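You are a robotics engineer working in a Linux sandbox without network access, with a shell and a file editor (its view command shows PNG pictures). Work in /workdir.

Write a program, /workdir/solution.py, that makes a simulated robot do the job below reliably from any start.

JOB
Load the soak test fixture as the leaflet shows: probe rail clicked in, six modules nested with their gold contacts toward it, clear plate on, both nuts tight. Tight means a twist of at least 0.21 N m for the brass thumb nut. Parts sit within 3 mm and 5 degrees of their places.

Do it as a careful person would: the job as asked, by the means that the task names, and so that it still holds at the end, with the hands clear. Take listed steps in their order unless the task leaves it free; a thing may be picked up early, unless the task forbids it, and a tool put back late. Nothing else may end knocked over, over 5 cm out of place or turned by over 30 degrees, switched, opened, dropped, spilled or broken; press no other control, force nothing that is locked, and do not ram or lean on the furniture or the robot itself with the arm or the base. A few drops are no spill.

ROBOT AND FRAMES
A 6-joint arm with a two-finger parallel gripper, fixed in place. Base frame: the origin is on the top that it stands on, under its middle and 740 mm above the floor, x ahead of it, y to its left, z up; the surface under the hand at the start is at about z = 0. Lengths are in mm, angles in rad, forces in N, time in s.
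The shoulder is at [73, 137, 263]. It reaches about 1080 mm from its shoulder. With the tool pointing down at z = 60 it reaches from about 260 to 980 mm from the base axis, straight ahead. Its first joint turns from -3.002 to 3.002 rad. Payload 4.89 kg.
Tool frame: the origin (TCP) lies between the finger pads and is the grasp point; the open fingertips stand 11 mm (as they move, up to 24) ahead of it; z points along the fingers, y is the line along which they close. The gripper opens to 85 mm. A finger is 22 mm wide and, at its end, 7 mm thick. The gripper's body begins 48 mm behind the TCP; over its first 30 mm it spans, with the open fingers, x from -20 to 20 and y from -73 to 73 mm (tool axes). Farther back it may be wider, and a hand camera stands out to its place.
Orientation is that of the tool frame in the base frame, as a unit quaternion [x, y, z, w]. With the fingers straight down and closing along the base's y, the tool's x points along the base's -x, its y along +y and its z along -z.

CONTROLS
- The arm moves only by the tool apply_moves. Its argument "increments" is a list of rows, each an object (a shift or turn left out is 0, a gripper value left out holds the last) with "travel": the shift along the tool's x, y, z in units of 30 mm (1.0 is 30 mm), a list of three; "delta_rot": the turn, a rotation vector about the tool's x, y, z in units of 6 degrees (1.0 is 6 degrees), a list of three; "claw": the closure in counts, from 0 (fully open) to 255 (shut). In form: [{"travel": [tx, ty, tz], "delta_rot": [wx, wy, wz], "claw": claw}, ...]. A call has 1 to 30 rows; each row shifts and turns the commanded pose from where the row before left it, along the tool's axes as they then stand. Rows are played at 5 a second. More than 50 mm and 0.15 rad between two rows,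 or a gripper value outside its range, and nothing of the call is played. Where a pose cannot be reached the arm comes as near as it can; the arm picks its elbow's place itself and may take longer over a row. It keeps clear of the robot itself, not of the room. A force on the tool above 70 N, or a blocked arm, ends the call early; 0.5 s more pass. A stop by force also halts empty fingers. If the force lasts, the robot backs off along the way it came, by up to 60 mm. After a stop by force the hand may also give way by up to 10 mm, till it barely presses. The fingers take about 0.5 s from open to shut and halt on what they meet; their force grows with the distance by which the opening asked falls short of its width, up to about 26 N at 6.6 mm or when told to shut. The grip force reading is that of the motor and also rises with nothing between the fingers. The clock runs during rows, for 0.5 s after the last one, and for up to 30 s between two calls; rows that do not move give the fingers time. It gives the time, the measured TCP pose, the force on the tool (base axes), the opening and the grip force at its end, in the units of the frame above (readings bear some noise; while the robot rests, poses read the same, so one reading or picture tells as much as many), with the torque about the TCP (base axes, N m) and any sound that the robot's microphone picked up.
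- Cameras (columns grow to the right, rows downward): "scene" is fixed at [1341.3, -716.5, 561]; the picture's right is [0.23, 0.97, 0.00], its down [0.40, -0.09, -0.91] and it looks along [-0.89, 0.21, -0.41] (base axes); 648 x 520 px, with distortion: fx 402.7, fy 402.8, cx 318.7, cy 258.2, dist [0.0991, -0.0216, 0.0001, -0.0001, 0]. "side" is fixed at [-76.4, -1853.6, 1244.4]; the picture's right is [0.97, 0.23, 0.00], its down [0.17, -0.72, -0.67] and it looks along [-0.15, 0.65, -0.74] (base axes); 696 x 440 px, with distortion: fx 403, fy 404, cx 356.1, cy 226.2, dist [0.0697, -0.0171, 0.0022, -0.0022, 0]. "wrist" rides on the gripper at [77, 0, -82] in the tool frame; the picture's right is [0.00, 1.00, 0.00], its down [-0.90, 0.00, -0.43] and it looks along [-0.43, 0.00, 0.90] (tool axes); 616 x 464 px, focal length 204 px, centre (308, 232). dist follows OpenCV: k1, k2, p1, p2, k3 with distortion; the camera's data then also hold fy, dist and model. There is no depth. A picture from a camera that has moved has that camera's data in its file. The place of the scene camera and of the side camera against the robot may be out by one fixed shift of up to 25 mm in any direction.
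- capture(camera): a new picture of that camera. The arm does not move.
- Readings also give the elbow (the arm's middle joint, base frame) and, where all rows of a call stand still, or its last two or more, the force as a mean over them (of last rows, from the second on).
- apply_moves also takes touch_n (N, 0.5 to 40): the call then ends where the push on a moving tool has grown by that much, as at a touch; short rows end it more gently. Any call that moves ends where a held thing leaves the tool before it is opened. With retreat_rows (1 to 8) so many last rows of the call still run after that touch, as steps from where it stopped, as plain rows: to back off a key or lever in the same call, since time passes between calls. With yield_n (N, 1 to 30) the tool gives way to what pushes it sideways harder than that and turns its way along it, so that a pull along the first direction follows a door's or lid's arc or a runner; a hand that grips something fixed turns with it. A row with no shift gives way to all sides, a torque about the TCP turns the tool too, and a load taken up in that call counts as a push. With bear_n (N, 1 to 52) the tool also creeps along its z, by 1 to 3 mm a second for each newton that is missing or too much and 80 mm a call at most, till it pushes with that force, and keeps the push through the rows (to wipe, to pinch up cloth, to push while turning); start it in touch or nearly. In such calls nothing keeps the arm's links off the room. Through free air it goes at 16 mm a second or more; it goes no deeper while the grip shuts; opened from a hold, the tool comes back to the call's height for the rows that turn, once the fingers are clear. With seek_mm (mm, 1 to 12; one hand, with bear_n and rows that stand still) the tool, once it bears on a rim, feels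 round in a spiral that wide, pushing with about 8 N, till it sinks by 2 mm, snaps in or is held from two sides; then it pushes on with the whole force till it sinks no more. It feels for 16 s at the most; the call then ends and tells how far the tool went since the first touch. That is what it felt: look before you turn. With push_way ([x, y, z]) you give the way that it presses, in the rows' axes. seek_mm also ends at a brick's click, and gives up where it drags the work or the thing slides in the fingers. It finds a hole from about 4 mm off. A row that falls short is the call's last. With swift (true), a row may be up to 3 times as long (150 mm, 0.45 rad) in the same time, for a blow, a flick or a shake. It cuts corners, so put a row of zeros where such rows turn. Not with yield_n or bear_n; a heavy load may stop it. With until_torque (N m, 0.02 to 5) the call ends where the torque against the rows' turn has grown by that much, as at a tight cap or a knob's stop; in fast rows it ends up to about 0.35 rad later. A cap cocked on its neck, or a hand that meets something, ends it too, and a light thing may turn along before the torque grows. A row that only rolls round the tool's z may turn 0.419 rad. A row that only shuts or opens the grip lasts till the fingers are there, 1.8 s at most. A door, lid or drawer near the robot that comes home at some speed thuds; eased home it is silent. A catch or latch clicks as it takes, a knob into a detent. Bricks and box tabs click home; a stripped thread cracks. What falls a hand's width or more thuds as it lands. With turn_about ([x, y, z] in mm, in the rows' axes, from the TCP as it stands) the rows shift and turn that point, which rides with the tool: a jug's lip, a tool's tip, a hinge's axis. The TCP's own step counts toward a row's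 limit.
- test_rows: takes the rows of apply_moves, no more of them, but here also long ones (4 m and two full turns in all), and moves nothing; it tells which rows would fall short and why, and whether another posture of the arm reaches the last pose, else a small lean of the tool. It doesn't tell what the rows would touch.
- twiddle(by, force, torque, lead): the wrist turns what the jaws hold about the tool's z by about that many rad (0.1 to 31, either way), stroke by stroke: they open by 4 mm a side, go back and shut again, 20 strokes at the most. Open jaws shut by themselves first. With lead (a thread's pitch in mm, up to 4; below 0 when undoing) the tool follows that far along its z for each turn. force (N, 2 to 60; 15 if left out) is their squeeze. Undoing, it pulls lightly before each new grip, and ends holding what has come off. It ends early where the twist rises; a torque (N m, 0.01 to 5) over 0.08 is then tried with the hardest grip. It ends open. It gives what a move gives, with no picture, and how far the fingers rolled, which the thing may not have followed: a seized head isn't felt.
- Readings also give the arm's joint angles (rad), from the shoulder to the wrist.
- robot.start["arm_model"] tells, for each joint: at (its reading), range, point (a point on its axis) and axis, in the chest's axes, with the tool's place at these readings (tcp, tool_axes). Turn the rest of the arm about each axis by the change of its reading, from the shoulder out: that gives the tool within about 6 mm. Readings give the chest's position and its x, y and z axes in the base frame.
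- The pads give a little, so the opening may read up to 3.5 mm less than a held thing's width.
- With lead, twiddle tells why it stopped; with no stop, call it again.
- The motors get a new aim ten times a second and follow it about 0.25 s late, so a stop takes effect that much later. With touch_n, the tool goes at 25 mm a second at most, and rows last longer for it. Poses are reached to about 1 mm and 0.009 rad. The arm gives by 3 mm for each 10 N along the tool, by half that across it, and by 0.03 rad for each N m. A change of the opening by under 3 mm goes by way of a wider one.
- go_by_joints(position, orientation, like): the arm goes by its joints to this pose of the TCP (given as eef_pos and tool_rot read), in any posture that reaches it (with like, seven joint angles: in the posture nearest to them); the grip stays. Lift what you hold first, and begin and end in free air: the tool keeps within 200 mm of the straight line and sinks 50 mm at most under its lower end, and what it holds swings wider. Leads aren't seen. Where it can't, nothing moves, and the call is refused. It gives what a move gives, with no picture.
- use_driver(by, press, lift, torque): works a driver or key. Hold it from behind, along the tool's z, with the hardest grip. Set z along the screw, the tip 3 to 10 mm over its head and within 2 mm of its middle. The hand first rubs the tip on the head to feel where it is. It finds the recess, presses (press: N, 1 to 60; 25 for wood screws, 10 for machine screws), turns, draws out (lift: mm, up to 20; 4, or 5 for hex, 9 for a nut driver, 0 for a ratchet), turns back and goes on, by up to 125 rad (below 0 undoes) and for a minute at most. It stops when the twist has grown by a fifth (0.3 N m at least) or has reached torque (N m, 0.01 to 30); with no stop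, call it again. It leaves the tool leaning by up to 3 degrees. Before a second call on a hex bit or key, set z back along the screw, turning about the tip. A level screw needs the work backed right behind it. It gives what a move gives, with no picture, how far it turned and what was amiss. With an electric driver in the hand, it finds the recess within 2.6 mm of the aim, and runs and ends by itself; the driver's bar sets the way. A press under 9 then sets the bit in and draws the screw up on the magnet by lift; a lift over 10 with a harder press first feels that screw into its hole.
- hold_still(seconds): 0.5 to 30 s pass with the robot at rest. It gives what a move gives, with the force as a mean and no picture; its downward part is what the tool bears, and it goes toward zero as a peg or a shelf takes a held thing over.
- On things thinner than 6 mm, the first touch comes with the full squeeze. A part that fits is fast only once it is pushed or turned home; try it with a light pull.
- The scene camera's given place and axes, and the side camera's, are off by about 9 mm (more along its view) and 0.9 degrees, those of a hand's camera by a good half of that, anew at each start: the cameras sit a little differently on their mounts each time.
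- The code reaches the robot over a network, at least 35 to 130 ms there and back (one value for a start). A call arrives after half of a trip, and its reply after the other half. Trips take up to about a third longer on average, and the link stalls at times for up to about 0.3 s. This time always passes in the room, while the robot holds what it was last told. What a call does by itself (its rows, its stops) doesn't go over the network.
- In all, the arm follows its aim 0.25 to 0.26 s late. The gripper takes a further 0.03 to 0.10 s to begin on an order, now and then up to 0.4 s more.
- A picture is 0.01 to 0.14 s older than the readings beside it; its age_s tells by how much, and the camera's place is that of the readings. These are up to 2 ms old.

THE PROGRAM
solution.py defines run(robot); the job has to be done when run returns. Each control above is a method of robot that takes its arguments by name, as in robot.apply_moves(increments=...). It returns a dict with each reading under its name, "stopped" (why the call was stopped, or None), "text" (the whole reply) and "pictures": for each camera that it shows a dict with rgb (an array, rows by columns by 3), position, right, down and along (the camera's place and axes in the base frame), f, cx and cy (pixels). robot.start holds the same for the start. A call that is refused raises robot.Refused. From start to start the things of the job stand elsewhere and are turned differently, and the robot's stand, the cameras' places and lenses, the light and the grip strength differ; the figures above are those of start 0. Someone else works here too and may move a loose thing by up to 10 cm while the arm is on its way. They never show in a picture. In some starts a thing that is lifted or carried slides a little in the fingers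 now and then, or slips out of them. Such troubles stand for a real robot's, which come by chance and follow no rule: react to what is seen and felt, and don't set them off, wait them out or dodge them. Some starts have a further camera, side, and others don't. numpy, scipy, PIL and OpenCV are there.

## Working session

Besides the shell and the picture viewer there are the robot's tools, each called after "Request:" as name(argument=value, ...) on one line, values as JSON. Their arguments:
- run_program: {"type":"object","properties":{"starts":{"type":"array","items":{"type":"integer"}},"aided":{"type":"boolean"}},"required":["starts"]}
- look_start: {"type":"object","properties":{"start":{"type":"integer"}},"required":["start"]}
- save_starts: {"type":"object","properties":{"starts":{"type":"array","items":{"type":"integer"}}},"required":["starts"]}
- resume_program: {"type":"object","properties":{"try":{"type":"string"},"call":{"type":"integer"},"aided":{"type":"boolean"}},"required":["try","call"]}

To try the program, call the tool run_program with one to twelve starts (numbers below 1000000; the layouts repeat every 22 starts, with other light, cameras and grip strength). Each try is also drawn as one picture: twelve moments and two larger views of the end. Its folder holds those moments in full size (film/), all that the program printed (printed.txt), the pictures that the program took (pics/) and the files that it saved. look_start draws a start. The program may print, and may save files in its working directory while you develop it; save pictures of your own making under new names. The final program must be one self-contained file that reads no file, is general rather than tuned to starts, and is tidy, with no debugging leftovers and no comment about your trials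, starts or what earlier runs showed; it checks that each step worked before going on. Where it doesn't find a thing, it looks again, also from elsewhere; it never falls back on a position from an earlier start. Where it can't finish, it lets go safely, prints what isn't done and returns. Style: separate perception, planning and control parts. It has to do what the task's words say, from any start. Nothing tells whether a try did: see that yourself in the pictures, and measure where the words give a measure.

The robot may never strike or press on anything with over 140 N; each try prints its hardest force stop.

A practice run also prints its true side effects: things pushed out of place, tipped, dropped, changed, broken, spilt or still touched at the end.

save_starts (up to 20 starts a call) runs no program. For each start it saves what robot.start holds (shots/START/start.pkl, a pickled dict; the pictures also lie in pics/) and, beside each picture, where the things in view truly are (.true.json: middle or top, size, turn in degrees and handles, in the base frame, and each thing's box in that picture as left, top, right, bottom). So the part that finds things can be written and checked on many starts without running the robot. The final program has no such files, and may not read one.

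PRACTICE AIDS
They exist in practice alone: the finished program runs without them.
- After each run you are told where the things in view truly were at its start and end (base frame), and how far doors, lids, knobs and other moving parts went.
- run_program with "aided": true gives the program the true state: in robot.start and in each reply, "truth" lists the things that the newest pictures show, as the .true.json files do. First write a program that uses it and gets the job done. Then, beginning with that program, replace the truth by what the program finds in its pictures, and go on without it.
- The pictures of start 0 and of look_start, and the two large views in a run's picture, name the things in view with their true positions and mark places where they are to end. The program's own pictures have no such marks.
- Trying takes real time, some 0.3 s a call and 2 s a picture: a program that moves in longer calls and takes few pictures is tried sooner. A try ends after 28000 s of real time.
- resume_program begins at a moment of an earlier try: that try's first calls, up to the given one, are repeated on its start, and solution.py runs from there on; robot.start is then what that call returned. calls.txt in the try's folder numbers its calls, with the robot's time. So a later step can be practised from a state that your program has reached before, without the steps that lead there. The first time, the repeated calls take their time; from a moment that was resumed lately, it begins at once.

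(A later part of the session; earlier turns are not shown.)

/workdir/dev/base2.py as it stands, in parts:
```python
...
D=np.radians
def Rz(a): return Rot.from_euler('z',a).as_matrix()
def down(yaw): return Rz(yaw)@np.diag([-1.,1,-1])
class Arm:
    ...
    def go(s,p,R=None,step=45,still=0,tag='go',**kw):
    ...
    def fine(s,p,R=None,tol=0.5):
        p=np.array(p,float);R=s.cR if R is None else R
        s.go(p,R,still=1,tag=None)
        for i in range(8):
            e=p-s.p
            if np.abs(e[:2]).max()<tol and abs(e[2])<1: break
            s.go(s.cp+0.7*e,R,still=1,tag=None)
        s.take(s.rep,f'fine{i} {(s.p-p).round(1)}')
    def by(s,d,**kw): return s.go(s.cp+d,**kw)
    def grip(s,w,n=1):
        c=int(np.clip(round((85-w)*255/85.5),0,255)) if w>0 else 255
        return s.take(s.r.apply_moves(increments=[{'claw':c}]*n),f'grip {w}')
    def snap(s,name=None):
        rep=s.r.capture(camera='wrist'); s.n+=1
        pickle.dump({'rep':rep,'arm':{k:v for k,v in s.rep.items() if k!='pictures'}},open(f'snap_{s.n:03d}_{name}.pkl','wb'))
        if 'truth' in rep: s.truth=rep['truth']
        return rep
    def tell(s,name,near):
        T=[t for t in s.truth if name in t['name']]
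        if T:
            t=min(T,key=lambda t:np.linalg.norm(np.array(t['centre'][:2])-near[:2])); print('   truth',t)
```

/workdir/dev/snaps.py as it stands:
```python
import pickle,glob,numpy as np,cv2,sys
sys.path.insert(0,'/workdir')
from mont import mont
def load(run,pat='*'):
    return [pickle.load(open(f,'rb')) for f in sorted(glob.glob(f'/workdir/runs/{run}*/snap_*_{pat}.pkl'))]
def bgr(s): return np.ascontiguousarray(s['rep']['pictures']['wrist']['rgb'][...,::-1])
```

View /workdir/start0/pics/000_scene.png

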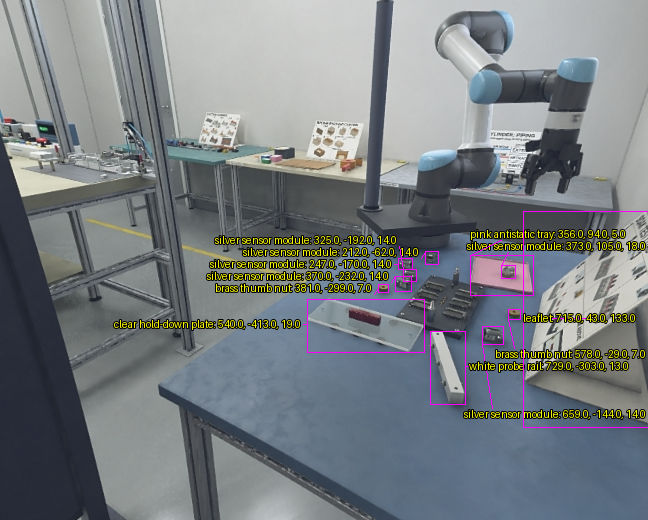

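View /workdir/tmp/a.png

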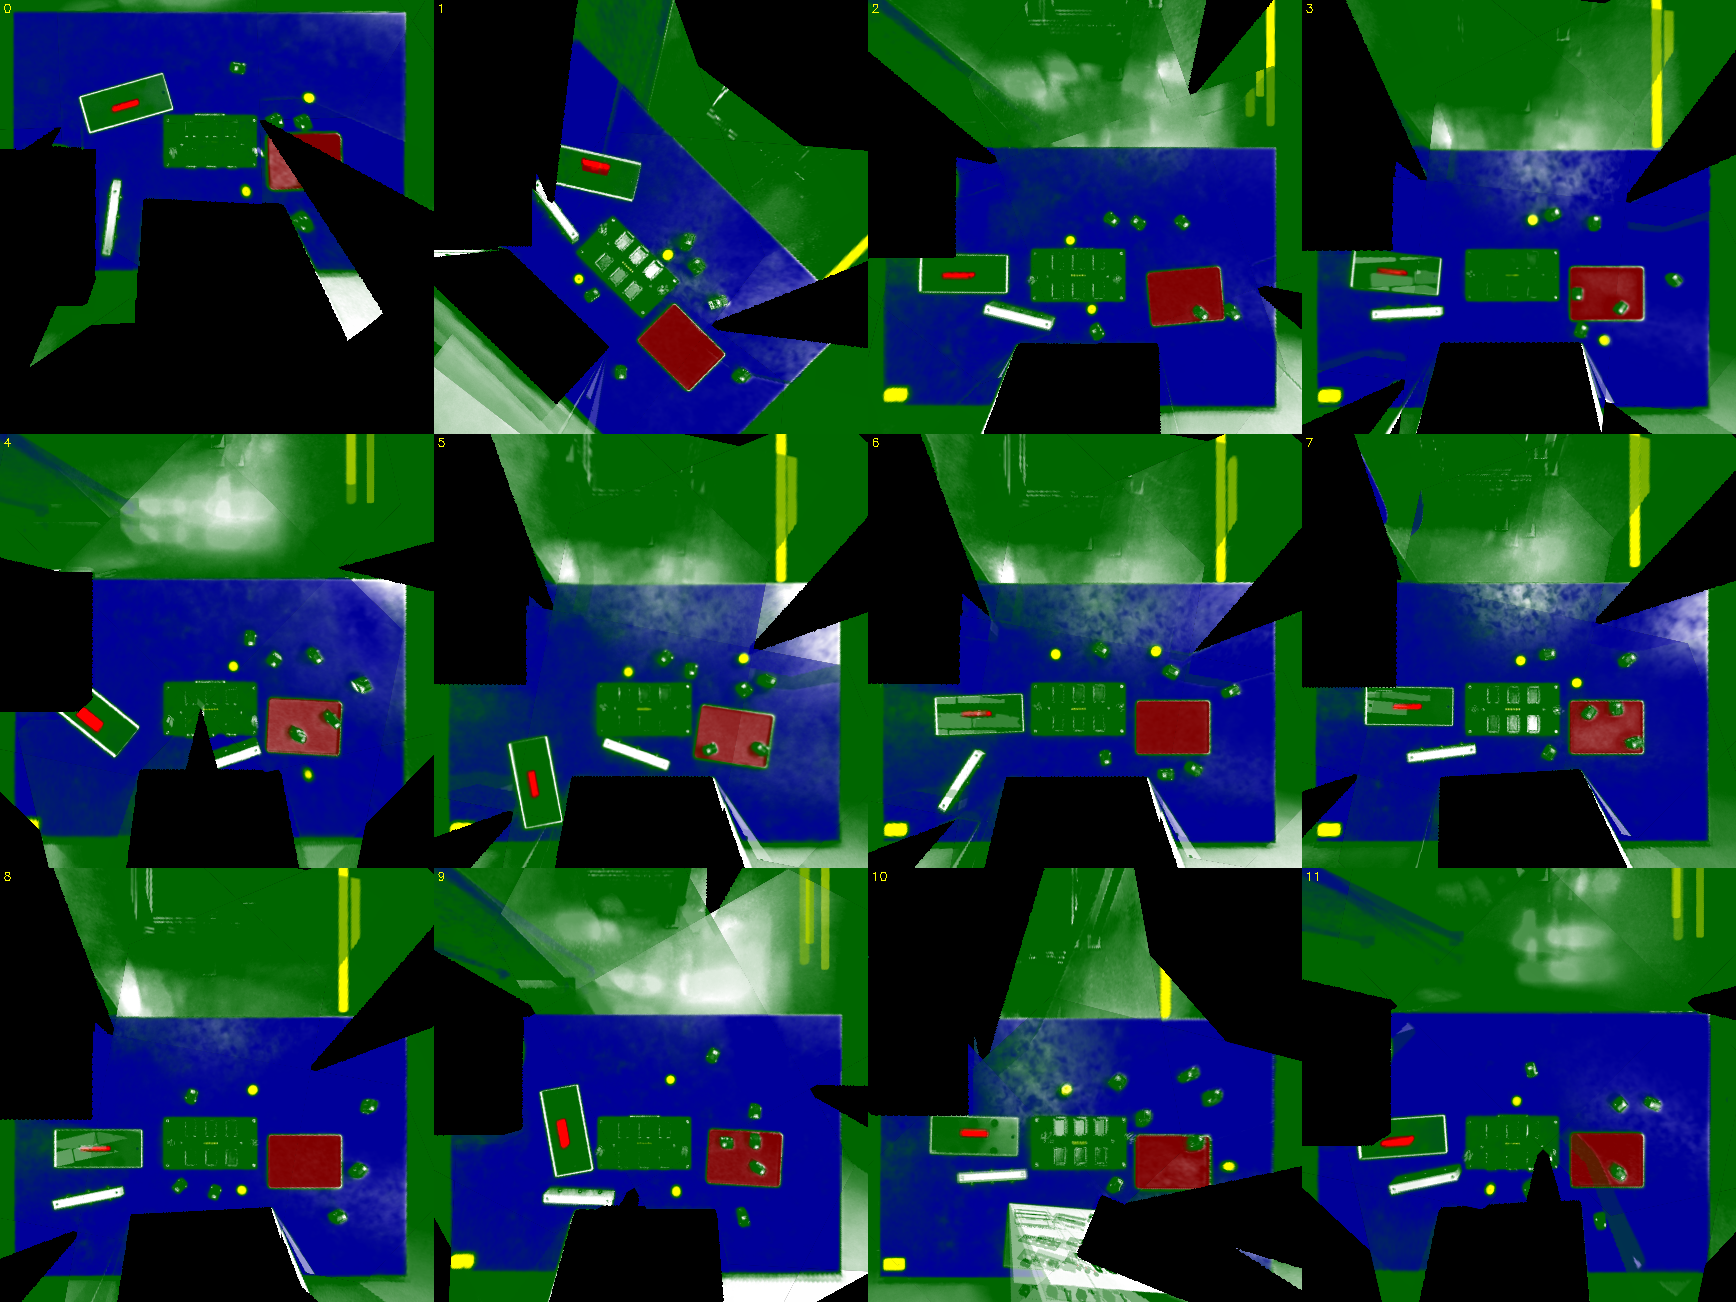

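```bash
cd /workdir; ls runs/013_start1 runs/012_start1; cat dev/base.py; cat dev/m1.py; tail -n 30 runs/013_start1/calls.txt | cut -c1-200; tail -n 20 runs/013_start1/printed.txt | cut -c1-300
```

```text
runs/012_start1:
calls.txt
film
film.png
pics
printed.txt
solution.py

runs/013_start1:
calls.txt
film
film.png
pics
printed.txt
solution.py
import numpy as np, pickle, json
from scipy.spatial.transform import Rotation as Rot
def down(yaw):
    """tool pointing down; yaw=0: tool x along -x"""
    return Rot.from_euler('z',yaw).as_matrix()@np.diag([-1.,1,-1])
CAM_P=np.array([77.,0,-82]); 
CAM_R=np.array([[0,1,0],[-0.9025,0,-0.4306],[-0.4306,0,0.9025]]).T
class Arm:
    def __init__(s,robot):
        s.r=robot; s.take(robot.start); s.claw=0; s.n=0
    def take(s,rep):
        s.rep=rep
        if 'eef_pos' in rep:
            s.p=np.array(rep['eef_pos'],float); s.R=Rot.from_quat(rep['tool_rot']).as_matrix()
        return rep
    def rows(s,p,R,step=45,astep=0.14,p0=None,R0=None):
        p0=s.p if p0 is None else p0; R0=s.R if R0 is None else R0
        rv=Rot.from_matrix(R0.T@R).as_rotvec()
        n=int(max(1,np.ceil(np.linalg.norm(p-p0)/step),np.ceil(np.linalg.norm(rv)/astep)))
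        out=[];Rk=R0
        for k in range(n):
            out.append({'travel':(Rk.T@(p-p0)/n/30).tolist(),'delta_rot':(rv/n/np.radians(6)).tolist()})
            Rk=Rk@Rot.from_rotvec(rv/n).as_matrix()
        return out
    def go(s,p,R=None,step=45,**kw):
        p=np.array(p,float);R=s.R if R is None else R
        rows=s.rows(p,R,step)
        for i in range(0,len(rows),30):
            rep=s.take(s.r.apply_moves(increments=rows[i:i+30],**kw))
            if rep['stopped']: print('stopped',rep['stopped']);break
        print('go',p.round(1),'->',s.p, 'err',(s.p-p).round(1),np.degrees(Rot.from_matrix(s.R@R.T).as_rotvec()).round(2),'t',rep['t'],'F',rep['ft_force'],list(rep['pictures']))
        return rep
    def grip(s,c,n=1):
        rep=s.take(s.r.apply_moves(increments=[{'claw':c}]*n));print('grip',c,rep['opening'],rep['grip_force'],rep['t']);return rep
    def cam_at(s,c,along,right):
        along=np.array(along,float);along/=np.linalg.norm(along)
        right=np.array(right,float);right-=along*(right@along);right/=np.linalg.norm(right)
        Rc=np.array([right,np.cross(along,right),along]).T
        u,_,v=np.linalg.svd(Rc@CAM_R.T);R=u@v
        return np.array(c)-R@CAM_P,R
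    def snap(s,name=None):
        rep=s.r.capture(camera='wrist'); s.n+=1
        pickle.dump({'rep':rep,'arm':{k:v for k,v in s.rep.items() if k!='pictures'}},open(f'snap_{s.n:03d}_{name}.pkl','wb'))
        return rep
def tilted(yaw,tilt):
    return down(yaw)@Rot.from_euler('y',tilt).as_matrix()
def go2(a,p,R,**kw):
    a.go(p,R,**kw); a.take(a.r.apply_moves(increments=a.rows(np.array(p,float),R)+[{}]*2))
def turn_to(a,p,y0,y1):
    n=int(abs(y1-y0)/1.5)+1
    for k in range(1,n+1): a.go(p,down(y0+(y1-y0)*k/n))
import sys; sys.path.insert(0,'/workdir/dev')
from snaps import *
from geo import *
np.set_printoptions(suppress=True,linewidth=200,precision=2)
x=np.load('/workdir/tmp/cal1.npy');cal=x[:7]
def VV(S): return [View(s['rep']['pictures']['wrist'],cal) for s in S]
O=np.array([x[7],x[8],0]);RF=Rz(x[9])
def sweep(V,o,R,r,zs,res=0.25,maxd=1e9):
    out=[]
    for z in zs:
        ims=[]
        for v in V:
            u=v.proj(o+[0,0,z])
            if 15<u[0]<600 and 15<u[1]<262 and np.linalg.norm(v.c-o)<maxd: ims.append(v.ortho(o+[0,0,z],R[:,0],R[:,1],(-r[0],r[0]),(-r[1],r[1]),res).astype(float))
        out.append(grid(np.clip(np.mean(ims,0)*1.3,0,255).astype(np.uint8),(-r[0],r[0]),(-r[1],r[1]),res,5))
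    return out
35 34.2 s apply_moves
36 35.2 s apply_moves
37 36.2 s apply_moves
38 37.1 s apply_moves
39 38.1 s apply_moves
40 39.1 s apply_moves
41 40.0 s apply_moves
42 41.0 s apply_moves
43 42.0 s apply_moves
44 43.0 s apply_moves
45 44.0 s apply_moves
46 44.9 s apply_moves
47 45.7 s apply_moves
48 46.7 s apply_moves
49 47.4 s apply_moves
50 48.4 s apply_moves
51 49.2 s apply_moves
52 50.1 s apply_moves
53 50.9 s apply_moves
54 51.9 s apply_moves
55 52.7 s apply_moves
56 53.6 s apply_moves
57 54.4 s apply_moves
58 55.4 s apply_moves
59 56.6 s apply_moves
60 57.7 s apply_moves
61 58.9 s apply_moves
62 60.1 s apply_moves
63 61.2 s apply_moves
64 62.4 s apply_moves
z [-0.8 -0.6  0.6] [ 0.    0.   -0.25] [ 482.7 -275.6  143.6] [-0.846  0.281  0.     2.105  2.388  1.571 -0.864] [-0.01, 1.0, 0.0, 0.0]
z [-0.7  0.6  0.6] [ 0.    0.   -0.25] [ 482.8 -274.4  142.6] [-0.845  0.283  0.     2.108  2.391  1.571 -0.864] [-0.01, 1.0, 0.0, 0.0]
z [-1.9  0.2  0.6] [ 0.    0.   -0.25] [ 481.6 -274.8  141.6] [-0.846  0.283  0.     2.112  2.395  1.571 -0.866] [-0.01, 1.0, 0.0, 0.0]
z [-1.6  0.2  0.4] [ 0.    0.   -0.25] [ 481.9 -274.8  140.4] [-0.846  0.284  0.     2.112  2.398  1.571 -0.866] [-0.01, 1.0, 0.0, 0.0]
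z [-1.7  0.3  0.3] [ 0.    0.   -0.25] [ 481.8 -274.7  139.3] [-0.846  0.288  0.     2.114  2.402  1.571 -0.866] [-0.01, 1.0, 0.0, 0.0]
z [-1.5  0.2  0. ] [ 0.    0.   -0.25] [ 482.  -274.8  138. ] [-0.846  0.29   0.     2.114  2.405  1.571 -0.866] [-0.01, 1.0, 0.0, 0.0]
z [-0.5  0.5 -0.2] [ 0.    0.   -0.25] [ 483.  -274.5  136.8] [-0.845  0.293  0.     2.114  2.407  1.571 -0.864] [-0.01, 1.0, 0.0, 0.0]
z [-0.6  0.5 -0.2] [ 0.    0.   -0.25] [ 482.9 -274.5  135.8] [-0.845  0.297  0.     2.114  2.41   1.571 -0.864] [-0.01, 1.0, 0.0, 0.0]
rep [-1.6  0.3 -0.6] [ 0.    0.   -0.25] [ 481.9 -274.7  135.4] [-0.846  0.295  0.     2.115  2.412  1.571 -0.866] [-0.01, 1.0, 0.0, 0.0]
rep [0.1 0.2 0.3] [ 0.    0.   -0.25] [ 483.6 -274.8  136.3] [-0.843  0.297  0.     2.11   2.409  1.571 -0.862] [-0.01, 1.0, 0.0, 0.0]
rep [0.1 0.6 1. ] [ 0.    0.   -0.25] [ 483.6 -274.4  137. ] [-0.843  0.295  0.     2.112  2.407  1.571 -0.862] [-0.01, 1.0, 0.0, 0.0]
rep [-1.   0.1 -0.6] [ 0.    0.   -0.25] [ 482.5 -274.9  135.4] [-0.846  0.297  0.     2.114  2.41   1.571 -0.866] [-0.01, 1.0, 0.0, 0.0]
rep [-1.  0.  0.] [ 0.    0.   -0.25] [ 482.5 -275.   136. ] [-0.846  0.295  0.     2.114  2.409  1.571 -0.866] [-0.01, 1.0, 0.0, 0.0]
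rep [-1.6 -0.1  1.9] [ 0.    0.   -0.25] [ 481.9 -275.1  137.9] [-0.846  0.291  0.     2.114  2.405  1.571 -0.866] [-0.01, 1.0, 0.0, 0.0]
touch [-0.5  0.2  0.7] [ 0.    0.   -0.25] [ 483.  -274.8  133.7] [-0.845  0.3    0.     2.115  2.416  1.571 -0.864] [-0.01, 1.0, 0.0, 0.0]
touch [-0.7  0.2  0.2] [ 0.    0.   -0.25] [ 482.8 -274.8  130.2] [-0.845  0.309  0.     2.117  2.426  1.571 -0.864] [-0.01, 1.0, 0.0, 0.0]
touch [-0.7  0.1  0.4] [ 0.    0.   -0.25] [ 482.8 -274.9  127.4] [-0.845  0.314  0.     2.121  2.435  1.571 -0.864] [-0.01, 1.0, 0.0, 0.0]
touch [-1.2  0.2  0.6] [ 0.    0.   -0.25] [ 482.3 -274.8  124.6] [-0.846  0.319  0.     2.122  2.442  1.571 -0.866] [-0.01, 1.0, 0.0, 0.0]
touch [-1.2  0.   0. ] [ 0.    0.   -0.25] [ 482.3 -275.   121. ] [-0.846  0.326  0.     2.126  2.452  1.571 -0.866] [-0.01, 1.0, 0.0, 0.0]
touch [ 0.  -0.2 -0.1] [ 0.    0.   -0.25] [ 483.5 -275.2  117.9] [-0.845  0.335  0.     2.124  2.461  1.571 -0.864] [-0.01, 1.0, 0.0, 0.0]
```

```bash
cd /workdir; cat dev/base2.py; tail -n 12 runs/012_start1/calls.txt | cut -c1-200; ls pics tmp | head -50
```

```text
import numpy as np, pickle, json
from scipy.spatial.transform import Rotation as Rot
D=np.radians
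def Rz(a): return Rot.from_euler('z',a).as_matrix()
def down(yaw): return Rz(yaw)@np.diag([-1.,1,-1])
class Arm:
    def __init__(s,robot):
        s.r=robot; s.take(robot.start); s.sync(); s.n=0
    def take(s,rep,tag=None):
        s.rep=rep
        s.p=np.array(rep['eef_pos'],float); s.R=Rot.from_quat(rep['tool_rot']).as_matrix()
        if tag:
            extra={k:v for k,v in rep.items() if k not in('text','pictures','truth','t','eef_pos','tool_rot','ft_force','ft_torque','opening','grip_force','joint angles','elbow','chest position','chest axes',"joints allow a turn about the tool's z of") and v is not None}
            print(tag,'t',rep['t'],'p',rep['eef_pos'],'d',(s.p-s.cp).round(1),np.degrees(Rot.from_matrix(s.R@s.cR.T).as_rotvec()).round(1),'F',rep['ft_force'],'T',rep['ft_torque'],'o',rep['opening'],rep['grip_force'],extra)
        return rep
    def sync(s): s.cp,s.cR=s.p.copy(),s.R.copy()
    def rows(s,p,R,step=45,astep=0.14):
        rv=Rot.from_matrix(s.cR.T@R).as_rotvec()
        n=int(max(1,np.ceil(np.linalg.norm(p-s.cp)/step),np.ceil(np.linalg.norm(rv)/astep)))
        out=[];Rk=s.cR
        for k in range(n):
            out.append({'travel':(Rk.T@(p-s.cp)/n/30).tolist(),'delta_rot':(rv/n/D(6)).tolist()})
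            Rk=Rk@Rot.from_rotvec(rv/n).as_matrix()
        return out
    def go(s,p,R=None,step=45,still=0,tag='go',**kw):
        p=np.array(p,float);R=s.cR if R is None else R
        rows=s.rows(p,R,step)+[{}]*still
        s.cp,s.cR=p,R
        for i in range(0,len(rows),30):
            rep=s.take(s.r.apply_moves(increments=rows[i:i+30],**kw),tag)
            if rep['stopped'] or 'out of reach' in rep['text']: s.sync();break
        if 'bear_n' in kw: s.sync()
        return rep
    def fine(s,p,R=None,tol=0.5):
        p=np.array(p,float);R=s.cR if R is None else R
        s.go(p,R,still=1,tag=None)
        for i in range(8):
            e=p-s.p
            if np.abs(e[:2]).max()<tol and abs(e[2])<1: break
            s.go(s.cp+0.7*e,R,still=1,tag=None)
        s.take(s.rep,f'fine{i} {(s.p-p).round(1)}')
    def by(s,d,**kw): return s.go(s.cp+d,**kw)
    def grip(s,w,n=1):
        c=int(np.clip(round((85-w)*255/85.5),0,255)) if w>0 else 255
        return s.take(s.r.apply_moves(increments=[{'claw':c}]*n),f'grip {w}')
    def snap(s,name=None):
        rep=s.r.capture(camera='wrist'); s.n+=1
        pickle.dump({'rep':rep,'arm':{k:v for k,v in s.rep.items() if k!='pictures'}},open(f'snap_{s.n:03d}_{name}.pkl','wb'))
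        if 'truth' in rep: s.truth=rep['truth']
        return rep
    def tell(s,name,near):
        T=[t for t in s.truth if name in t['name']]
        if T:
            t=min(T,key=lambda t:np.linalg.norm(np.array(t['centre'][:2])-near[:2])); print('   truth',t)
45 3.5 s test_rows
46 3.6 s test_rows
47 3.7 s test_rows
48 3.8 s test_rows
49 3.9 s test_rows
50 4.0 s test_rows
51 4.0 s test_rows
52 4.1 s test_rows
53 4.2 s test_rows
54 4.3 s test_rows
55 4.5 s test_rows
56 4.6 s test_rows
pics:

tmp:
a.png
b.png
c.png
cal1.npy
d.png
world.pkl
```

```bash
cd /workdir; for r in 008 009 010 011; do echo == $r; sed -n '/^def run/,$p' runs/${r}_start1/solution.py; tail -n 3 runs/${r}_start1/calls.txt; done; cat runs/011_start1/printed.txt | cut -c1-220 | tail -n 40
```

```text
== 008
def run(robot):
    a=Arm(robot)
    D=np.radians
    def show(tag,rep):
        c=robot.capture(camera='wrist')['pictures']['wrist']
        R=np.array([c['right'],c['down'],c['along']]).T@CAM_R.T
        print(tag,rep['t'],rep['eef_pos'],rep['tool_rot'],'cam->tcp',(c['position']-R@CAM_P).round(2),np.degrees(Rot.from_matrix(R@down(0).T).as_rotvec()).round(3),rep['joint angles'],rep['ft_force'])
    for P in [[450,-250,200],[650,-150,100],[650,-150,60]]:
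        show('go',a.go(P,down(0)))
        for i in range(3): show('still',a.take(robot.apply_moves(increments=[{}])))
        show('hold',a.take(robot.hold_still(seconds=1)))
        show('hold',a.take(robot.hold_still(seconds=1)))
        for i in range(3): show('corr',a.go(P,down(0)))
    for i in range(5): show('step',a.take(robot.apply_moves(increments=[{'travel':[0.3/30,0,0]}])))
    for c in [50,100,150,200,255,200,150,100,50,0]:
        a.grip(c); a.snap('grip')
    print(a.rep['text'])
    print(robot.test_rows(increments=a.rows(np.array([941,-386,20.]),down(0),step=500)))
83 44.6 s apply_moves
84 44.6 s capture
85 44.7 s test_rows
== 009
def run(robot):
    a=Arm(robot)
    D=np.radians
    log=[]
    p=a.p.copy();R=a.R.copy()
    def mv(tag,p1,R1,still=1,step=45,cap=False):
        nonlocal p,R
        p1=np.array(p1,float)
        rep=a.take(robot.apply_moves(increments=a.rows(p1,R1,step=step,p0=p,R0=R)+[{}]*still))
        p,R=p1,R1
        e={'tag':tag,'p':p,'R':R,'rep':{k:v for k,v in rep.items() if k!='pictures'}}
        if cap:
            c=robot.capture(camera='wrist')['pictures']['wrist']; e['cam']={k:v for k,v in c.items() if k!='rgb'}
        log.append(e)
    mv('a',[600,-200,150],down(0))
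    for ax in range(3):
        for sgn in [1]*16+[-1]*16:
            mv(f'ax{ax}',p+np.eye(3)[ax]*0.25*sgn,R,0,cap=(ax==0))
    y=0
    for sgn in [1]*14+[-1]*14:
        y+=sgn*0.1
        mv('yaw',p,down(D(y)),0)
    rng=np.random.default_rng(0)
    for i in range(30):
        mv('rnd',[600,-200,180]+rng.uniform(-1,1,3)*[150,100,50],down(rng.uniform(-1,1)),1,cap=True)
    for i in range(10):
        mv('rep',[600,-200,150]+rng.uniform(-1,1,3)*[50,50,30],down(0),0)
        mv('rep0',[600,-200,150],down(0),1)
    pickle.dump(log,open('log.pkl','wb'))
235 179.7 s apply_moves
236 180.4 s apply_moves
237 181.4 s apply_moves
== 010
def run(robot):
    a=Arm(robot)
    a.go([700,-20,200],down(0))
    for w in [85,60,44,36,28,24,16,0]:
        a.go([700,-20,35],down(0),still=1); a.grip(w)
        a.go([700,-20,0],step=1.5,touch_n=3,tag='touch'); a.by([0,0,0],still=2,tag='after')
        a.by([0,0,5],still=1,tag='up5')
    a.go([700,-20,150]); a.grip(55)
    F=np.array([480,-275,0.])
    r=np.array([307,-394,0.]);y=D(-14.3)
    a.go(r+[0,0,150],down(y)); a.fine(r+[0,0,60]); a.fine(r+[0,0,39]); a.snap('railpre')
    a.grip(0); a.snap('railheld'); a.by([0,0,10],step=5,still=2); a.go(r+[0,0,130],step=20,still=2); a.snap('railheld')
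    a.go(F+[0,0,130],down(0),step=20); a.go(F+[0,0,75],step=20);a.fine(F+[0,0,70]); a.snap('railheld');a.tell('rail',F)
    a.go(F+[0,0,48],step=1,touch_n=8,tag='ins'); a.by([0,0,0],still=2); a.snap('railin'); a.tell('rail',F)
    for i in range(6): a.by([0,0,-2],step=1,still=2,tag='push')
    a.snap('railin'); a.tell('rail',F)
    a.by([0,0,10],step=2,still=2)
    a.grip(50); a.go(F+[0,0,150]); a.snap('done'); a.tell('rail',F)
81 108.9 s apply_moves
82 110.1 s apply_moves
83 110.2 s capture
== 011
def run(robot):
    a=Arm(robot)
    F=np.array([480,-275,0.])
    cur=[0]
    def travel(p,y):
        n=int(abs(y-cur[0])/1.5)+1; p0=a.cp.copy()
        for k in range(1,n+1): a.go(p0+(np.array(p)-p0)*k/n,down(cur[0]+(y-cur[0])*k/n),tag=None)
        cur[0]=y
    def wrap(y): return (y+220)%360-220
    for (m,ym,nx,side,gy,s,off) in [((580,-107,0),-128,-60,-1,5,1,(0,0)),((660,-118,0),54,0,-1,0,1,(0,0)),((791,-116,0),-135,60,-1,5,1,(2,0)),((537,-444,0),33,-60,1,5,-1,(0,2))]:
        m=np.array(m,float); g=m+Rz(D(ym))@[0,gy,34]
        y=D(wrap(ym+90*s)); travel(g+[0,0,90],y); a.grip(50); a.go(g+[0,0,20],tag=None); a.fine(g,tol=0.7); a.snap('pre'); a.grip(0); a.snap('held')
        a.go(g+[0,0,90],step=20,still=2)
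        yn=0 if side>0 else 180
        t=F+[nx,side*42.5,16]+Rz(D(yn))@[0,gy,34]+[*off,0]
        travel(t+[0,0,70],D(wrap(yn+90*s))); a.go(t+[0,0,20],step=20,tag=None); a.fine(t+[0,0,14]); a.snap('held'); a.tell('module',t)
        a.go(t+[0,0,-4],step=1.5,touch_n=6,tag='ins'); a.by([0,0,0],still=2); a.snap('in'); a.tell('module',t)
        a.by([0,0,-3],step=1.5,still=2,tag='push'); a.by([0,0,2.5],still=2)
        a.grip(38); a.go(t+[0,0,70]); a.snap('done'); a.tell('module',t)
    # plate
    g=np.array([135,-271,41.]); travel([135,-300,150],D(-1)); a.grip(45); a.go(g+[0,0,50]); a.fine(g); a.snap('pre'); a.grip(0); a.snap('held')
    a.go(g+[0,0,100],step=15,still=2);a.snap('held'); a.tell('plate',g)
    t=F+[0,0,44+41]; a.go(t+[0,0,55],down(0),step=20); a.fine(t+[0,0,25]); a.snap('held'); a.tell('plate',t)
    a.go(t+[0,0,-4],step=1.5,touch_n=8,tag='ins'); a.by([0,0,0],still=2); a.snap('in'); a.tell('plate',t)
    a.grip(45); a.go(t+[0,0,70]); a.snap('done'); a.tell('plate',t); cur[0]=0
    g=np.array([456,-170,26.]); travel(g+[0,0,120],D(-90)); a.grip(50); a.go(g+[0,0,20]); a.fine(g); a.snap('pre'); a.grip(0); a.snap('held')
    a.go(g+[0,0,120],step=20,still=2)
    t=F+[116,0,68+26]; travel(t+[0,0,30],D(-90)); a.fine(t+[0,0,6]); a.snap('held'); a.tell('nut',t)
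    a.go(t+[0,0,-10],step=1,touch_n=5,tag='ins'); a.by([0,0,0],still=2); a.snap('in'); a.tell('nut',t)
245 280.6 s apply_moves
246 281.8 s apply_moves
247 281.9 s capture
   truth {'name': 'silver sensor module', 'centre': [540.0, -317.0, 30.0], 'size': [32.0, 40.0, 28.0], 'yaw': 180.0, 'tilt': 0, 'foot_top_z': [16.0, 44.0]}
grip 50 t 196.0 p [535.1, -440.5, 124.9] d [ 0.8 -0.7  0.9] [-0.1 -0.2  0. ] F [-0.5, -0.3, -0.7] T [-0.05, 0.01, 0.0] o 50.5 0.0 {'mean force': [0.1, 0.04, 0.11]}
fine3 [-0.3  0.1  0.4] t 200.8 p [534.0, -439.7, 34.4] d [0.8 0.1 0.9] [-0.1 -0.2  0. ] F [0.7, -0.4, 0.1] T [0.0, 0.02, -0.01] o 50.5 0.1 {}
grip 0 t 202.4 p [534.0, -439.6, 34.5] d [0.8 0.2 1. ] [-0.  -0.3  0. ] F [-0.5, 0.1, -0.1] T [-0.02, 0.01, -0.02] o 25.2 27.5 {'mean force': [0.13, 0.09, 0.07]}
go t 204.4 p [535.1, -439.3, 124.6] d [0.8 0.5 0.6] [-0.1 -0.2  0. ] F [-0.2, -0.6, -0.2] T [0.01, 0.01, -0.03] o 25.2 27.4 {'mean force': [0.06, 0.14, -0.06]}
fine2 [-0.4  0.3  0.3] t 210.3 p [419.6, -225.2, 64.3] d [ 0.6  1.  -0.9] [0.1 0.1 0.1] F [0.2, 0.3, 0.0] T [-0.03, -0.02, 0.02] o 25.2 27.4 {}
   truth {'name': 'silver sensor module', 'centre': [420.0, -230.0, 44.0], 'size': [32.0, 40.0, 28.0], 'yaw': 0.0, 'tilt': 0, 'foot_top_z': [30.0, 58.0]}
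ins t 211.9 p [420.1, -224.8, 60.2] d [ 0.1  0.7 14.2] [0.1 0.1 0.1] F [0.4, 0.4, -0.1] T [-0.03, -0.03, 0.03] o 25.2 27.9 {'stopped': "stopped in row 5: the force on the tool changed by as much as was asked; the command
go t 213.1 p [420.1, -224.8, 60.2] d [0. 0. 0.] [0. 0. 0.] F [-0.7, -0.8, -0.2] T [0.01, 0.04, -0.03] o 25.2 28.1 {'mean force': [-0.33, 0.08, -0.29]}
   truth {'name': 'silver sensor module', 'centre': [420.0, -230.0, 40.0], 'size': [32.0, 40.0, 28.0], 'yaw': 0.0, 'tilt': 0, 'foot_top_z': [26.0, 54.0]}
push t 214.6 p [420.2, -225.0, 60.0] d [ 0.1 -0.2  2.8] [ 0.2 -0.1  0.1] F [-2.2, 0.5, 7.6] T [0.13, -0.05, 0.0] o 25.2 27.3 {'mean force': [-1.6, 0.9, 8.54]}
go t 215.8 p [420.4, -225.6, 59.7] d [ 0.3 -0.8  0. ] [-0.1 -0.1 -0.1] F [0.2, -2.4, 1.4] T [-0.03, -0.02, -0.01] o 25.2 27.5 {'mean force': [0.26, -1.53, 1.96]}
grip 38 t 216.9 p [420.2, -225.1, 59.4] d [ 0.1 -0.3 -0.3] [-0.1 -0.1 -0.1] F [0.5, 0.4, -0.7] T [0.02, 0.05, -0.02] o 38.4 0.0 {'mean force': [0.15, -0.77, 0.42]}
go t 217.9 p [420.1, -225.3, 119.9] d [ 0.1  0.2 -0.1] [-0.2 -0.2 -0.1] F [-0.2, -0.5, 0.4] T [-0.01, -0.02, 0.0] o 38.4 0.1 {}
   truth {'name': 'silver sensor module', 'centre': [420.0, -232.0, 30.0], 'size': [32.0, 40.0, 28.0], 'yaw': 0.0, 'tilt': 0, 'foot_top_z': [16.0, 44.0]}
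grip 45 t 222.8 p [134.9, -300.0, 149.1] d [-0.1  0.  -0.9] [-0.2 -0.1 -0. ] F [-0.9, 0.6, -0.1] T [0.01, -0.04, 0.01] o 45.3 0.2 {'mean force': [0.04, -0.02, 0.24]}
go t 223.8 p [134.5, -271.0, 89.4] d [-0.5  0.  -1.6] [-0.2 -0.1 -0. ] F [0.0, -0.9, 0.7] T [-0.01, -0.03, 0.0] o 45.3 0.0 {}
fine7 [-0.2  1.1 35.9] t 230.7 p [134.8, -269.9, 76.9] d [0. 0. 0.] [0. 0. 0.] F [0.6, -0.3, 0.1] T [0.0, -0.02, -0.01] o 45.3 0.1 {'out of reach, approached as far as the arm can': "row 1 (row 1: the arm would meet the 
grip 0 t 231.9 p [134.8, -269.9, 76.9] d [0. 0. 0.] [0. 0. 0.] F [0.4, 0.1, 0.2] T [0.02, 0.0, 0.01] o 0.0 19.9 {'mean force': [-0.22, 0.15, -0.09]}
go t 234.0 p [134.6, -273.0, 141.7] d [-0.4 -2.   0.7] [0. 0. 0.] F [0.1, 0.2, 0.1] T [-0.02, -0.04, 0.01] o 0.0 19.8 {'mean force': [-0.11, 0.28, 0.57]}
   truth {'name': 'clear hold-down plate', 'centre': [135.0, -271.0, 19.0], 'size': [260.0, 112.0, 38.0], 'yaw': 179.0, 'tilt': 0, 'foot_top_z': [0.0, 38.0]}
go t 238.2 p [481.5, -277.1, 139.7] d [ 1.5 -2.1 -0.3] [ 0.   0.1 -0.1] F [0.8, -0.2, -0.2] T [0.02, -0.02, -0.01] o 0.0 20.2 {}
fine2 [ 0.1 -0.3  0.2] t 241.1 p [480.1, -275.3, 110.2] d [ 0.2 -2.   0.1] [ 0.   0.  -0.1] F [0.3, -0.5, -0.7] T [0.01, 0.03, -0.01] o 0.0 20.1 {}
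   truth {'name': 'clear hold-down plate', 'centre': [135.0, -271.0, 19.0], 'size': [260.0, 112.0, 38.0], 'yaw': 179.0, 'tilt': 0, 'foot_top_z': [0.0, 38.0]}
ins t 245.8 p [480.6, -277.6, 81.3] d [ 0.6 -2.6  0.3] [ 0.   0.  -0.1] F [-0.2, 0.0, -0.2] T [0.02, -0.02, -0.02] o 0.0 20.1 {}
go t 247.0 p [480.6, -277.6, 81.3] d [ 0.6 -2.6  0.3] [ 0.  -0.1 -0.1] F [0.8, -0.4, -0.1] T [0.02, 0.0, -0.02] o 0.0 19.8 {'mean force': [-0.07, 0.1, 0.04]}
   truth {'name': 'clear hold-down plate', 'centre': [135.0, -271.0, 19.0], 'size': [260.0, 112.0, 38.0], 'yaw': 179.0, 'tilt': 0, 'foot_top_z': [0.0, 38.0]}
grip 45 t 248.2 p [480.6, -277.6, 81.2] d [ 0.6 -2.6  0.2] [ 0.   0.  -0.1] F [-0.3, 1.1, 0.2] T [0.0, 0.03, 0.02] o 45.6 0.0 {'mean force': [-0.14, 0.17, 0.17]}
go t 249.2 p [479.9, -278.1, 153.8] d [-0.1 -3.1 -1.2] [ 0.  -0.1 -0.1] F [0.0, 0.5, 1.4] T [0.02, 0.0, 0.0] o 45.6 0.0 {}
   truth {'name': 'clear hold-down plate', 'centre': [135.0, -271.0, 19.0], 'size': [260.0, 112.0, 38.0], 'yaw': 179.0, 'tilt': 0, 'foot_top_z': [0.0, 38.0]}
grip 50 t 253.8 p [457.2, -173.1, 145.8] d [ 1.2 -3.1 -0.2] [ 0.  0. -0.] F [0.4, -0.4, 0.4] T [-0.02, 0.0, 0.0] o 50.5 0.1 {'mean force': [-0.09, 0.22, 0.02]}
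go t 255.2 p [456.5, -171.7, 46.4] d [ 0.5 -1.7  0.4] [ 0.1  0.1 -0. ] F [-0.5, 0.5, 0.3] T [0.0, 0.0, 0.0] o 50.5 0.1 {}
fine7 [-0.5  0.3  0.7] t 264.2 p [455.5, -169.7, 26.7] d [ 0.3 -2.4  1. ] [ 0.  0. -0.] F [0.3, 0.8, -0.4] T [0.03, 0.01, 0.01] o 50.5 0.0 {}
grip 0 t 265.3 p [455.4, -169.6, 26.7] d [ 0.2 -2.3  1. ] [ 0.  0. -0.] F [-0.3, 0.0, 0.2] T [0.01, 0.01, -0.01] o 28.0 27.9 {'mean force': [0.1, 0.14, 0.49]}
go t 267.7 p [456.6, -173.0, 145.5] d [ 0.6 -3.  -0.5] [ 0.  0. -0.] F [-0.2, -0.7, -1.0] T [0.02, 0.03, -0.03] o 28.0 27.6 {'mean force': [-0.24, -0.05, -0.42]}
fine7 [-0.2  0.5  0.3] t 277.8 p [595.8, -274.5, 100.3] d [ 0.4 -3.6  0.2] [ 0.  0. -0.] F [0.9, -0.7, -0.7] T [-0.01, 0.01, 0.0] o 28.0 28.1 {}
   truth {'name': 'brass thumb nut', 'centre': [596.0, -275.0, 81.0], 'size': [28.0, 28.0, 14.0], 'yaw': 27.0, 'tilt': 1, 'foot_top_z': [73.0, 88.0]}
ins t 280.6 p [596.1, -274.9, 92.1] d [0.1 0.1 8.1] [ 0.2  0.  -0. ] F [-0.5, 0.1, -0.7] T [0.01, -0.02, 0.0] o 28.0 27.4 {'stopped': "stopped in row 11: the force on the tool changed by as much as was asked; the command
go t 281.8 p [596.1, -275.0, 92.1] d [ 0.  -0.1  0. ] [ 0.1 -0.1 -0. ] F [2.7, 4.0, 0.0] T [0.06, -0.02, -0.02] o 28.0 27.0 {'mean force': [1.91, 2.82, 0.32]}
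   truth {'name': 'brass thumb nut', 'centre': [596.0, -275.0, 72.0], 'size': [28.0, 28.0, 14.0], 'yaw': 25.0, 'tilt': 0, 'foot_top_z': [65.0, 79.0]}
```

```bash
cd /workdir; cat > dev/mech1.py <<'EOF'
def run(robot):
    a=Arm(robot)
    F=np.array([480,-275,0.])
    cur=[np.arctan2(a.R[1,1]*0-a.R[0,1],a.R[1,1])]
    print('yaw0',cur)
    def travel(p,y):
        n=int(abs(y-cur[0])/1.5)+1; p0=a.cp.copy()
        for k in range(1,n+1): a.go(p0+(np.array(p)-p0)*k/n,down(cur[0]+(y-cur[0])*k/n),tag=None)
        cur[0]=y
    def pick(yaws,p):
        q1=np.degrees(np.arctan2(p[1],p[0]-60))-np.degrees(np.arcsin(10/np.hypot(p[0]-60,p[1])))
        return [y for y in yaws]
    def wrap(y,c): return (y-c+180)%360-180+c
    a.go([480,-200,330],down(cur[0]),tag=None)
    # rail
    r=np.array([455,-408,0.]);y=D(-20); travel(r+[0,0,300],y); a.grip(50)
    a.go(r+[0,0,150],tag=None); a.snap('pre'); a.tell('rail',r); a.fine(r+[0,0,41]); a.grip(0); a.go(r+[0,0,130],step=20,still=2)
    travel(F+[0,0,130],0); a.go(F+[0,0,75],step=20,tag=None);a.fine(F+[0,0,70])
    a.go(F+[0,0,48],step=1,touch_n=8,tag='ins'); a.by([0,0,0],still=2); a.snap('railin'); a.tell('rail',F)
    a.grip(50); a.go(F+[0,0,150]); a.snap('done'); a.tell('rail',F)
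    M=[((778,-217),38),((677,-394),111),((543,-122),137),((847,-190),-109),((823,-393),50),((619,-159),179)]
    for (m,ym),(nx,side) in zip(M,[(-60,-1),(0,-1),(60,-1),(-60,1),(0,1),(60,1)]):
        m=np.array([*m,0.]); a.go([*m[:2],150],tag=None); a.snap('l')
        T=[t for t in a.truth if 'module' in t['name']]; t=min(T,key=lambda t:np.linalg.norm(np.array(t['centre'][:2])-m[:2])); print(t)
        m=np.array([*t['centre'][:2],t['foot_top_z'][0]]); ym=t['yaw']
        g=m+Rz(D(ym))@[0,5,34]; yn=0 if side>0 else 180
        c1=np.degrees(np.arctan2(m[1],m[0]-60)); c2=-33
        s=min((1,-1),key=lambda s:max(abs(wrap(ym+90*s,c1)-c1),abs(wrap(yn+90*s,c2)-c2)))
        travel(g+[0,0,110],D(wrap(ym+90*s,c1))); a.grip(50); a.go(g+[0,0,20],tag=None); a.fine(g,tol=0.7); a.grip(0)
        a.go(g+[0,0,110],step=20,still=2,tag=None)
        t=F+[nx,side*42.5,16]+Rz(D(yn))@[0,5,34]
        travel(t+[0,0,90],D(wrap(yn+90*s,c2))); a.go(t+[0,0,20],step=20,tag=None); a.fine(t+[0,0,14])
        a.go(t+[0,0,-4],step=1.5,touch_n=6,tag='ins')
        a.grip(38); a.go(t+[0,0,100],tag=None); a.snap('done'); a.tell('module',t)
    g=np.array([154,-495,41.]); travel([250,-330,200],D(-79)); a.go(g+[0,0,150],tag=None); a.snap('pre'); a.tell('plate',g); a.grip(45); a.go(g+[0,0,50]); a.fine(g); a.snap('pre'); a.grip(0); a.snap('held')
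    a.go(g+[0,0,80],step=15,still=2);a.snap('held'); a.tell('plate',g)
    a.go([154,-400,160],step=20)
    t=F+[0,0,44+41]; travel([330,-300,170],D(-40)); travel(t+[0,0,70],0); a.fine(t+[0,0,25]); a.snap('held'); a.tell('plate',t)
    a.by([0,0,0],still=1)
EOF
cat dev/base2.py dev/mech1.py > solution.py
```

```text
(no output)
```

Request:
run_program(starts=[4], aided=true)

```text
start 4: the program ran to its end; ended at 227 s after 177 calls; force stops 0; side effects: soak cover is still touched; picture: runs/016_start4/film.png
truly, at the start (base frame, mm): silver sensor module middle [778.0, -217.0, 14.0], turned 38.0 degrees; silver sensor module middle [677.0, -394.0, 18.0], turned 111.0 degrees; silver sensor module middle [543.0, -122.0, 14.0], turned 137.0 degrees; silver sensor module middle [847.0, -190.0, 14.0], turned -109.0 degrees; silver sensor module middle [823.0, -393.0, 18.0], turned 50.0 degrees; silver sensor module middle [619.0, -159.0, 14.0], turned 179.0 degrees; clear hold-down plate middle [154.0, -495.0, 19.0], turned -79.0 degrees; white probe rail middle [455.0, -408.0, 13.0], turned -20.0 degrees; brass thumb nut middle [432.0, -163.0, 7.0], turned -27.0 degrees; brass thumb nut middle [778.0, -123.0, 7.0], turned -71.0 degrees
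truly, at the end (base frame, mm): silver sensor module middle [420.0, -317.0, 30.0], turned 180.0 degrees; silver sensor module middle [480.0, -319.0, 35.0], turned 180.0 degrees; silver sensor module middle [540.0, -318.0, 30.0], turned -180.0 degrees; silver sensor module middle [420.0, -233.0, 30.0], turned 0.0 degrees; silver sensor module middle [480.0, -232.0, 30.0], turned 0.0 degrees; silver sensor module middle [540.0, -232.0, 30.0], turned 0.0 degrees; clear hold-down plate middle [480.0, -275.0, 88.0], turned 0.0 degrees; white probe rail middle [440.0, -401.0, 18.0], turned -20.0 degrees; brass thumb nut middle [432.0, -163.0, 7.0], turned -27.0 degrees; brass thumb nut middle [778.0, -123.0, 7.0], turned -71.0 degrees; leaflet middle [480.0, -579.0, 133.0], turned -180.0 degrees; pink antistatic tray middle [751.0, -356.0, 5.0], turned 172.0 degrees
.2] [-0.2 -0.   0.3] F [-0.3, -0.7, 0.6] T [0.01, -0.01, -0.01] o 24.6 22.0 {}
ins t 204.8 p [540.0, -227.2, 50.5] d [0.  0.3 4.5] [-0.1  0.1  0.3] F [0.1, 0.3, 0.2] T [0.05, 0.01, 0.0] o 24.6 21.9 {'stopped': "stopped in row 12: the force on the tool changed by as much as was asked; the commanded pose now lies on the row's line, as far along as the tool got", 'stopped in row 12': "the force on the tool changed by as much as was asked; the commanded pose now lies on the row's line, as far along as the tool got"}
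grip 38 t 205.7 p [540.0, -227.2, 50.5] d [0. 0. 0.] [0. 0. 0.] F [0.5, 1.0, 0.3] T [0.02, -0.01, 0.0] o 38.2 0.2 {'mean force': [-0.2, 0.18, 0.27]}
   truth {'name': 'silver sensor module', 'centre': [540.0, -232.0, 30.0], 'size': [32.0, 40.0, 28.0], 'yaw': 0.0, 'tilt': 0, 'foot_top_z': [16.0, 44.0]}
   truth {'name': 'clear hold-down plate', 'centre': [154.0, -495.0, 19.0], 'size': [260.0, 112.0, 38.0], 'yaw': -79.0, 'tilt': 0, 'foot_top_z': [0.0, 38.0]}
grip 45 t 211.4 p [154.0, -494.1, 190.2] d [ 0.   0.9 -0.8] [ 0.2  0.  -0.3] F [0.2, 0.4, 0.4] T [-0.01, 0.0, -0.02] o 45.5 0.1 {'mean force': [-0.03, -0.15, -0.19]}
go t 212.5 p [152.2, -493.2, 89.6] d [-1.8  1.8 -1.4] [ 0.2  0.  -0.3] F [-0.4, 0.7, -0.7] T [-0.01, -0.02, -0.02] o 45.5 0.0 {}
fine1 [-0.4  0.3 -0.4] t 214.6 p [153.6, -494.7, 40.6] d [-1.1  1.7 -1.5] [ 0.2  0.  -0.3] F [0.3, 0.5, 0.1] T [-0.02, 0.0, 0.04] o 45.1 0.2 {}
grip 0 t 215.8 p [153.6, -494.7, 41.4] d [-1.1  1.7 -0.7] [ 0.1  0.1 -0.3] F [-1.3, 1.5, 1.8] T [-0.24, -0.05, 0.04] o 16.0 21.6 {'mean force': [-0.24, 0.65, 1.71]}
go t 218.1 p [153.4, -493.6, 120.5] d [-0.6  1.4 -0.5] [ 0.2  0.  -0.3] F [0.5, -0.6, -3.2] T [0.01, -0.03, 0.03] o 16.0 22.2 {'mean force': [0.12, 0.28, -3.26]}
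   truth {'name': 'clear hold-down plate', 'centre': [153.0, -494.0, 98.0], 'size': [260.0, 112.0, 38.0], 'yaw': -79.0, 'tilt': 0, 'foot_top_z': [79.0, 117.0]}
go t 219.9 p [153.6, -398.3, 160.8] d [-0.4  1.7  0.8] [ 0.2  0.  -0.3] F [0.2, 0.2, -3.7] T [0.03, 0.01, -0.01] o 16.0 21.9 {}
fine2 [-0.4 -0.2 -0.1] t 225.9 p [479.6, -275.2, 109.9] d [ 1.2 -0.2 -0.7] [ 0.2  0.3 -0.3] F [0.5, 0.1, -3.6] T [0.02, 0.02, -0.01] o 16.0 21.5 {}
   truth {'name': 'clear hold-down plate', 'centre': [480.0, -275.0, 88.0], 'size': [260.0, 112.0, 38.0], 'yaw': 0.0, 'tilt': 0, 'foot_top_z': [68.0, 107.0]}
go t 227.0 p [479.6, -275.2, 110.0] d [ 1.2 -0.2 -0.6] [ 0.2  0.3 -0.3] F [-0.3, 0.0, -3.6] T [0.01, 0.01, 0.02] o 16.0 22.0 {'mean force': [0.01, -0.04, -3.3]}
```

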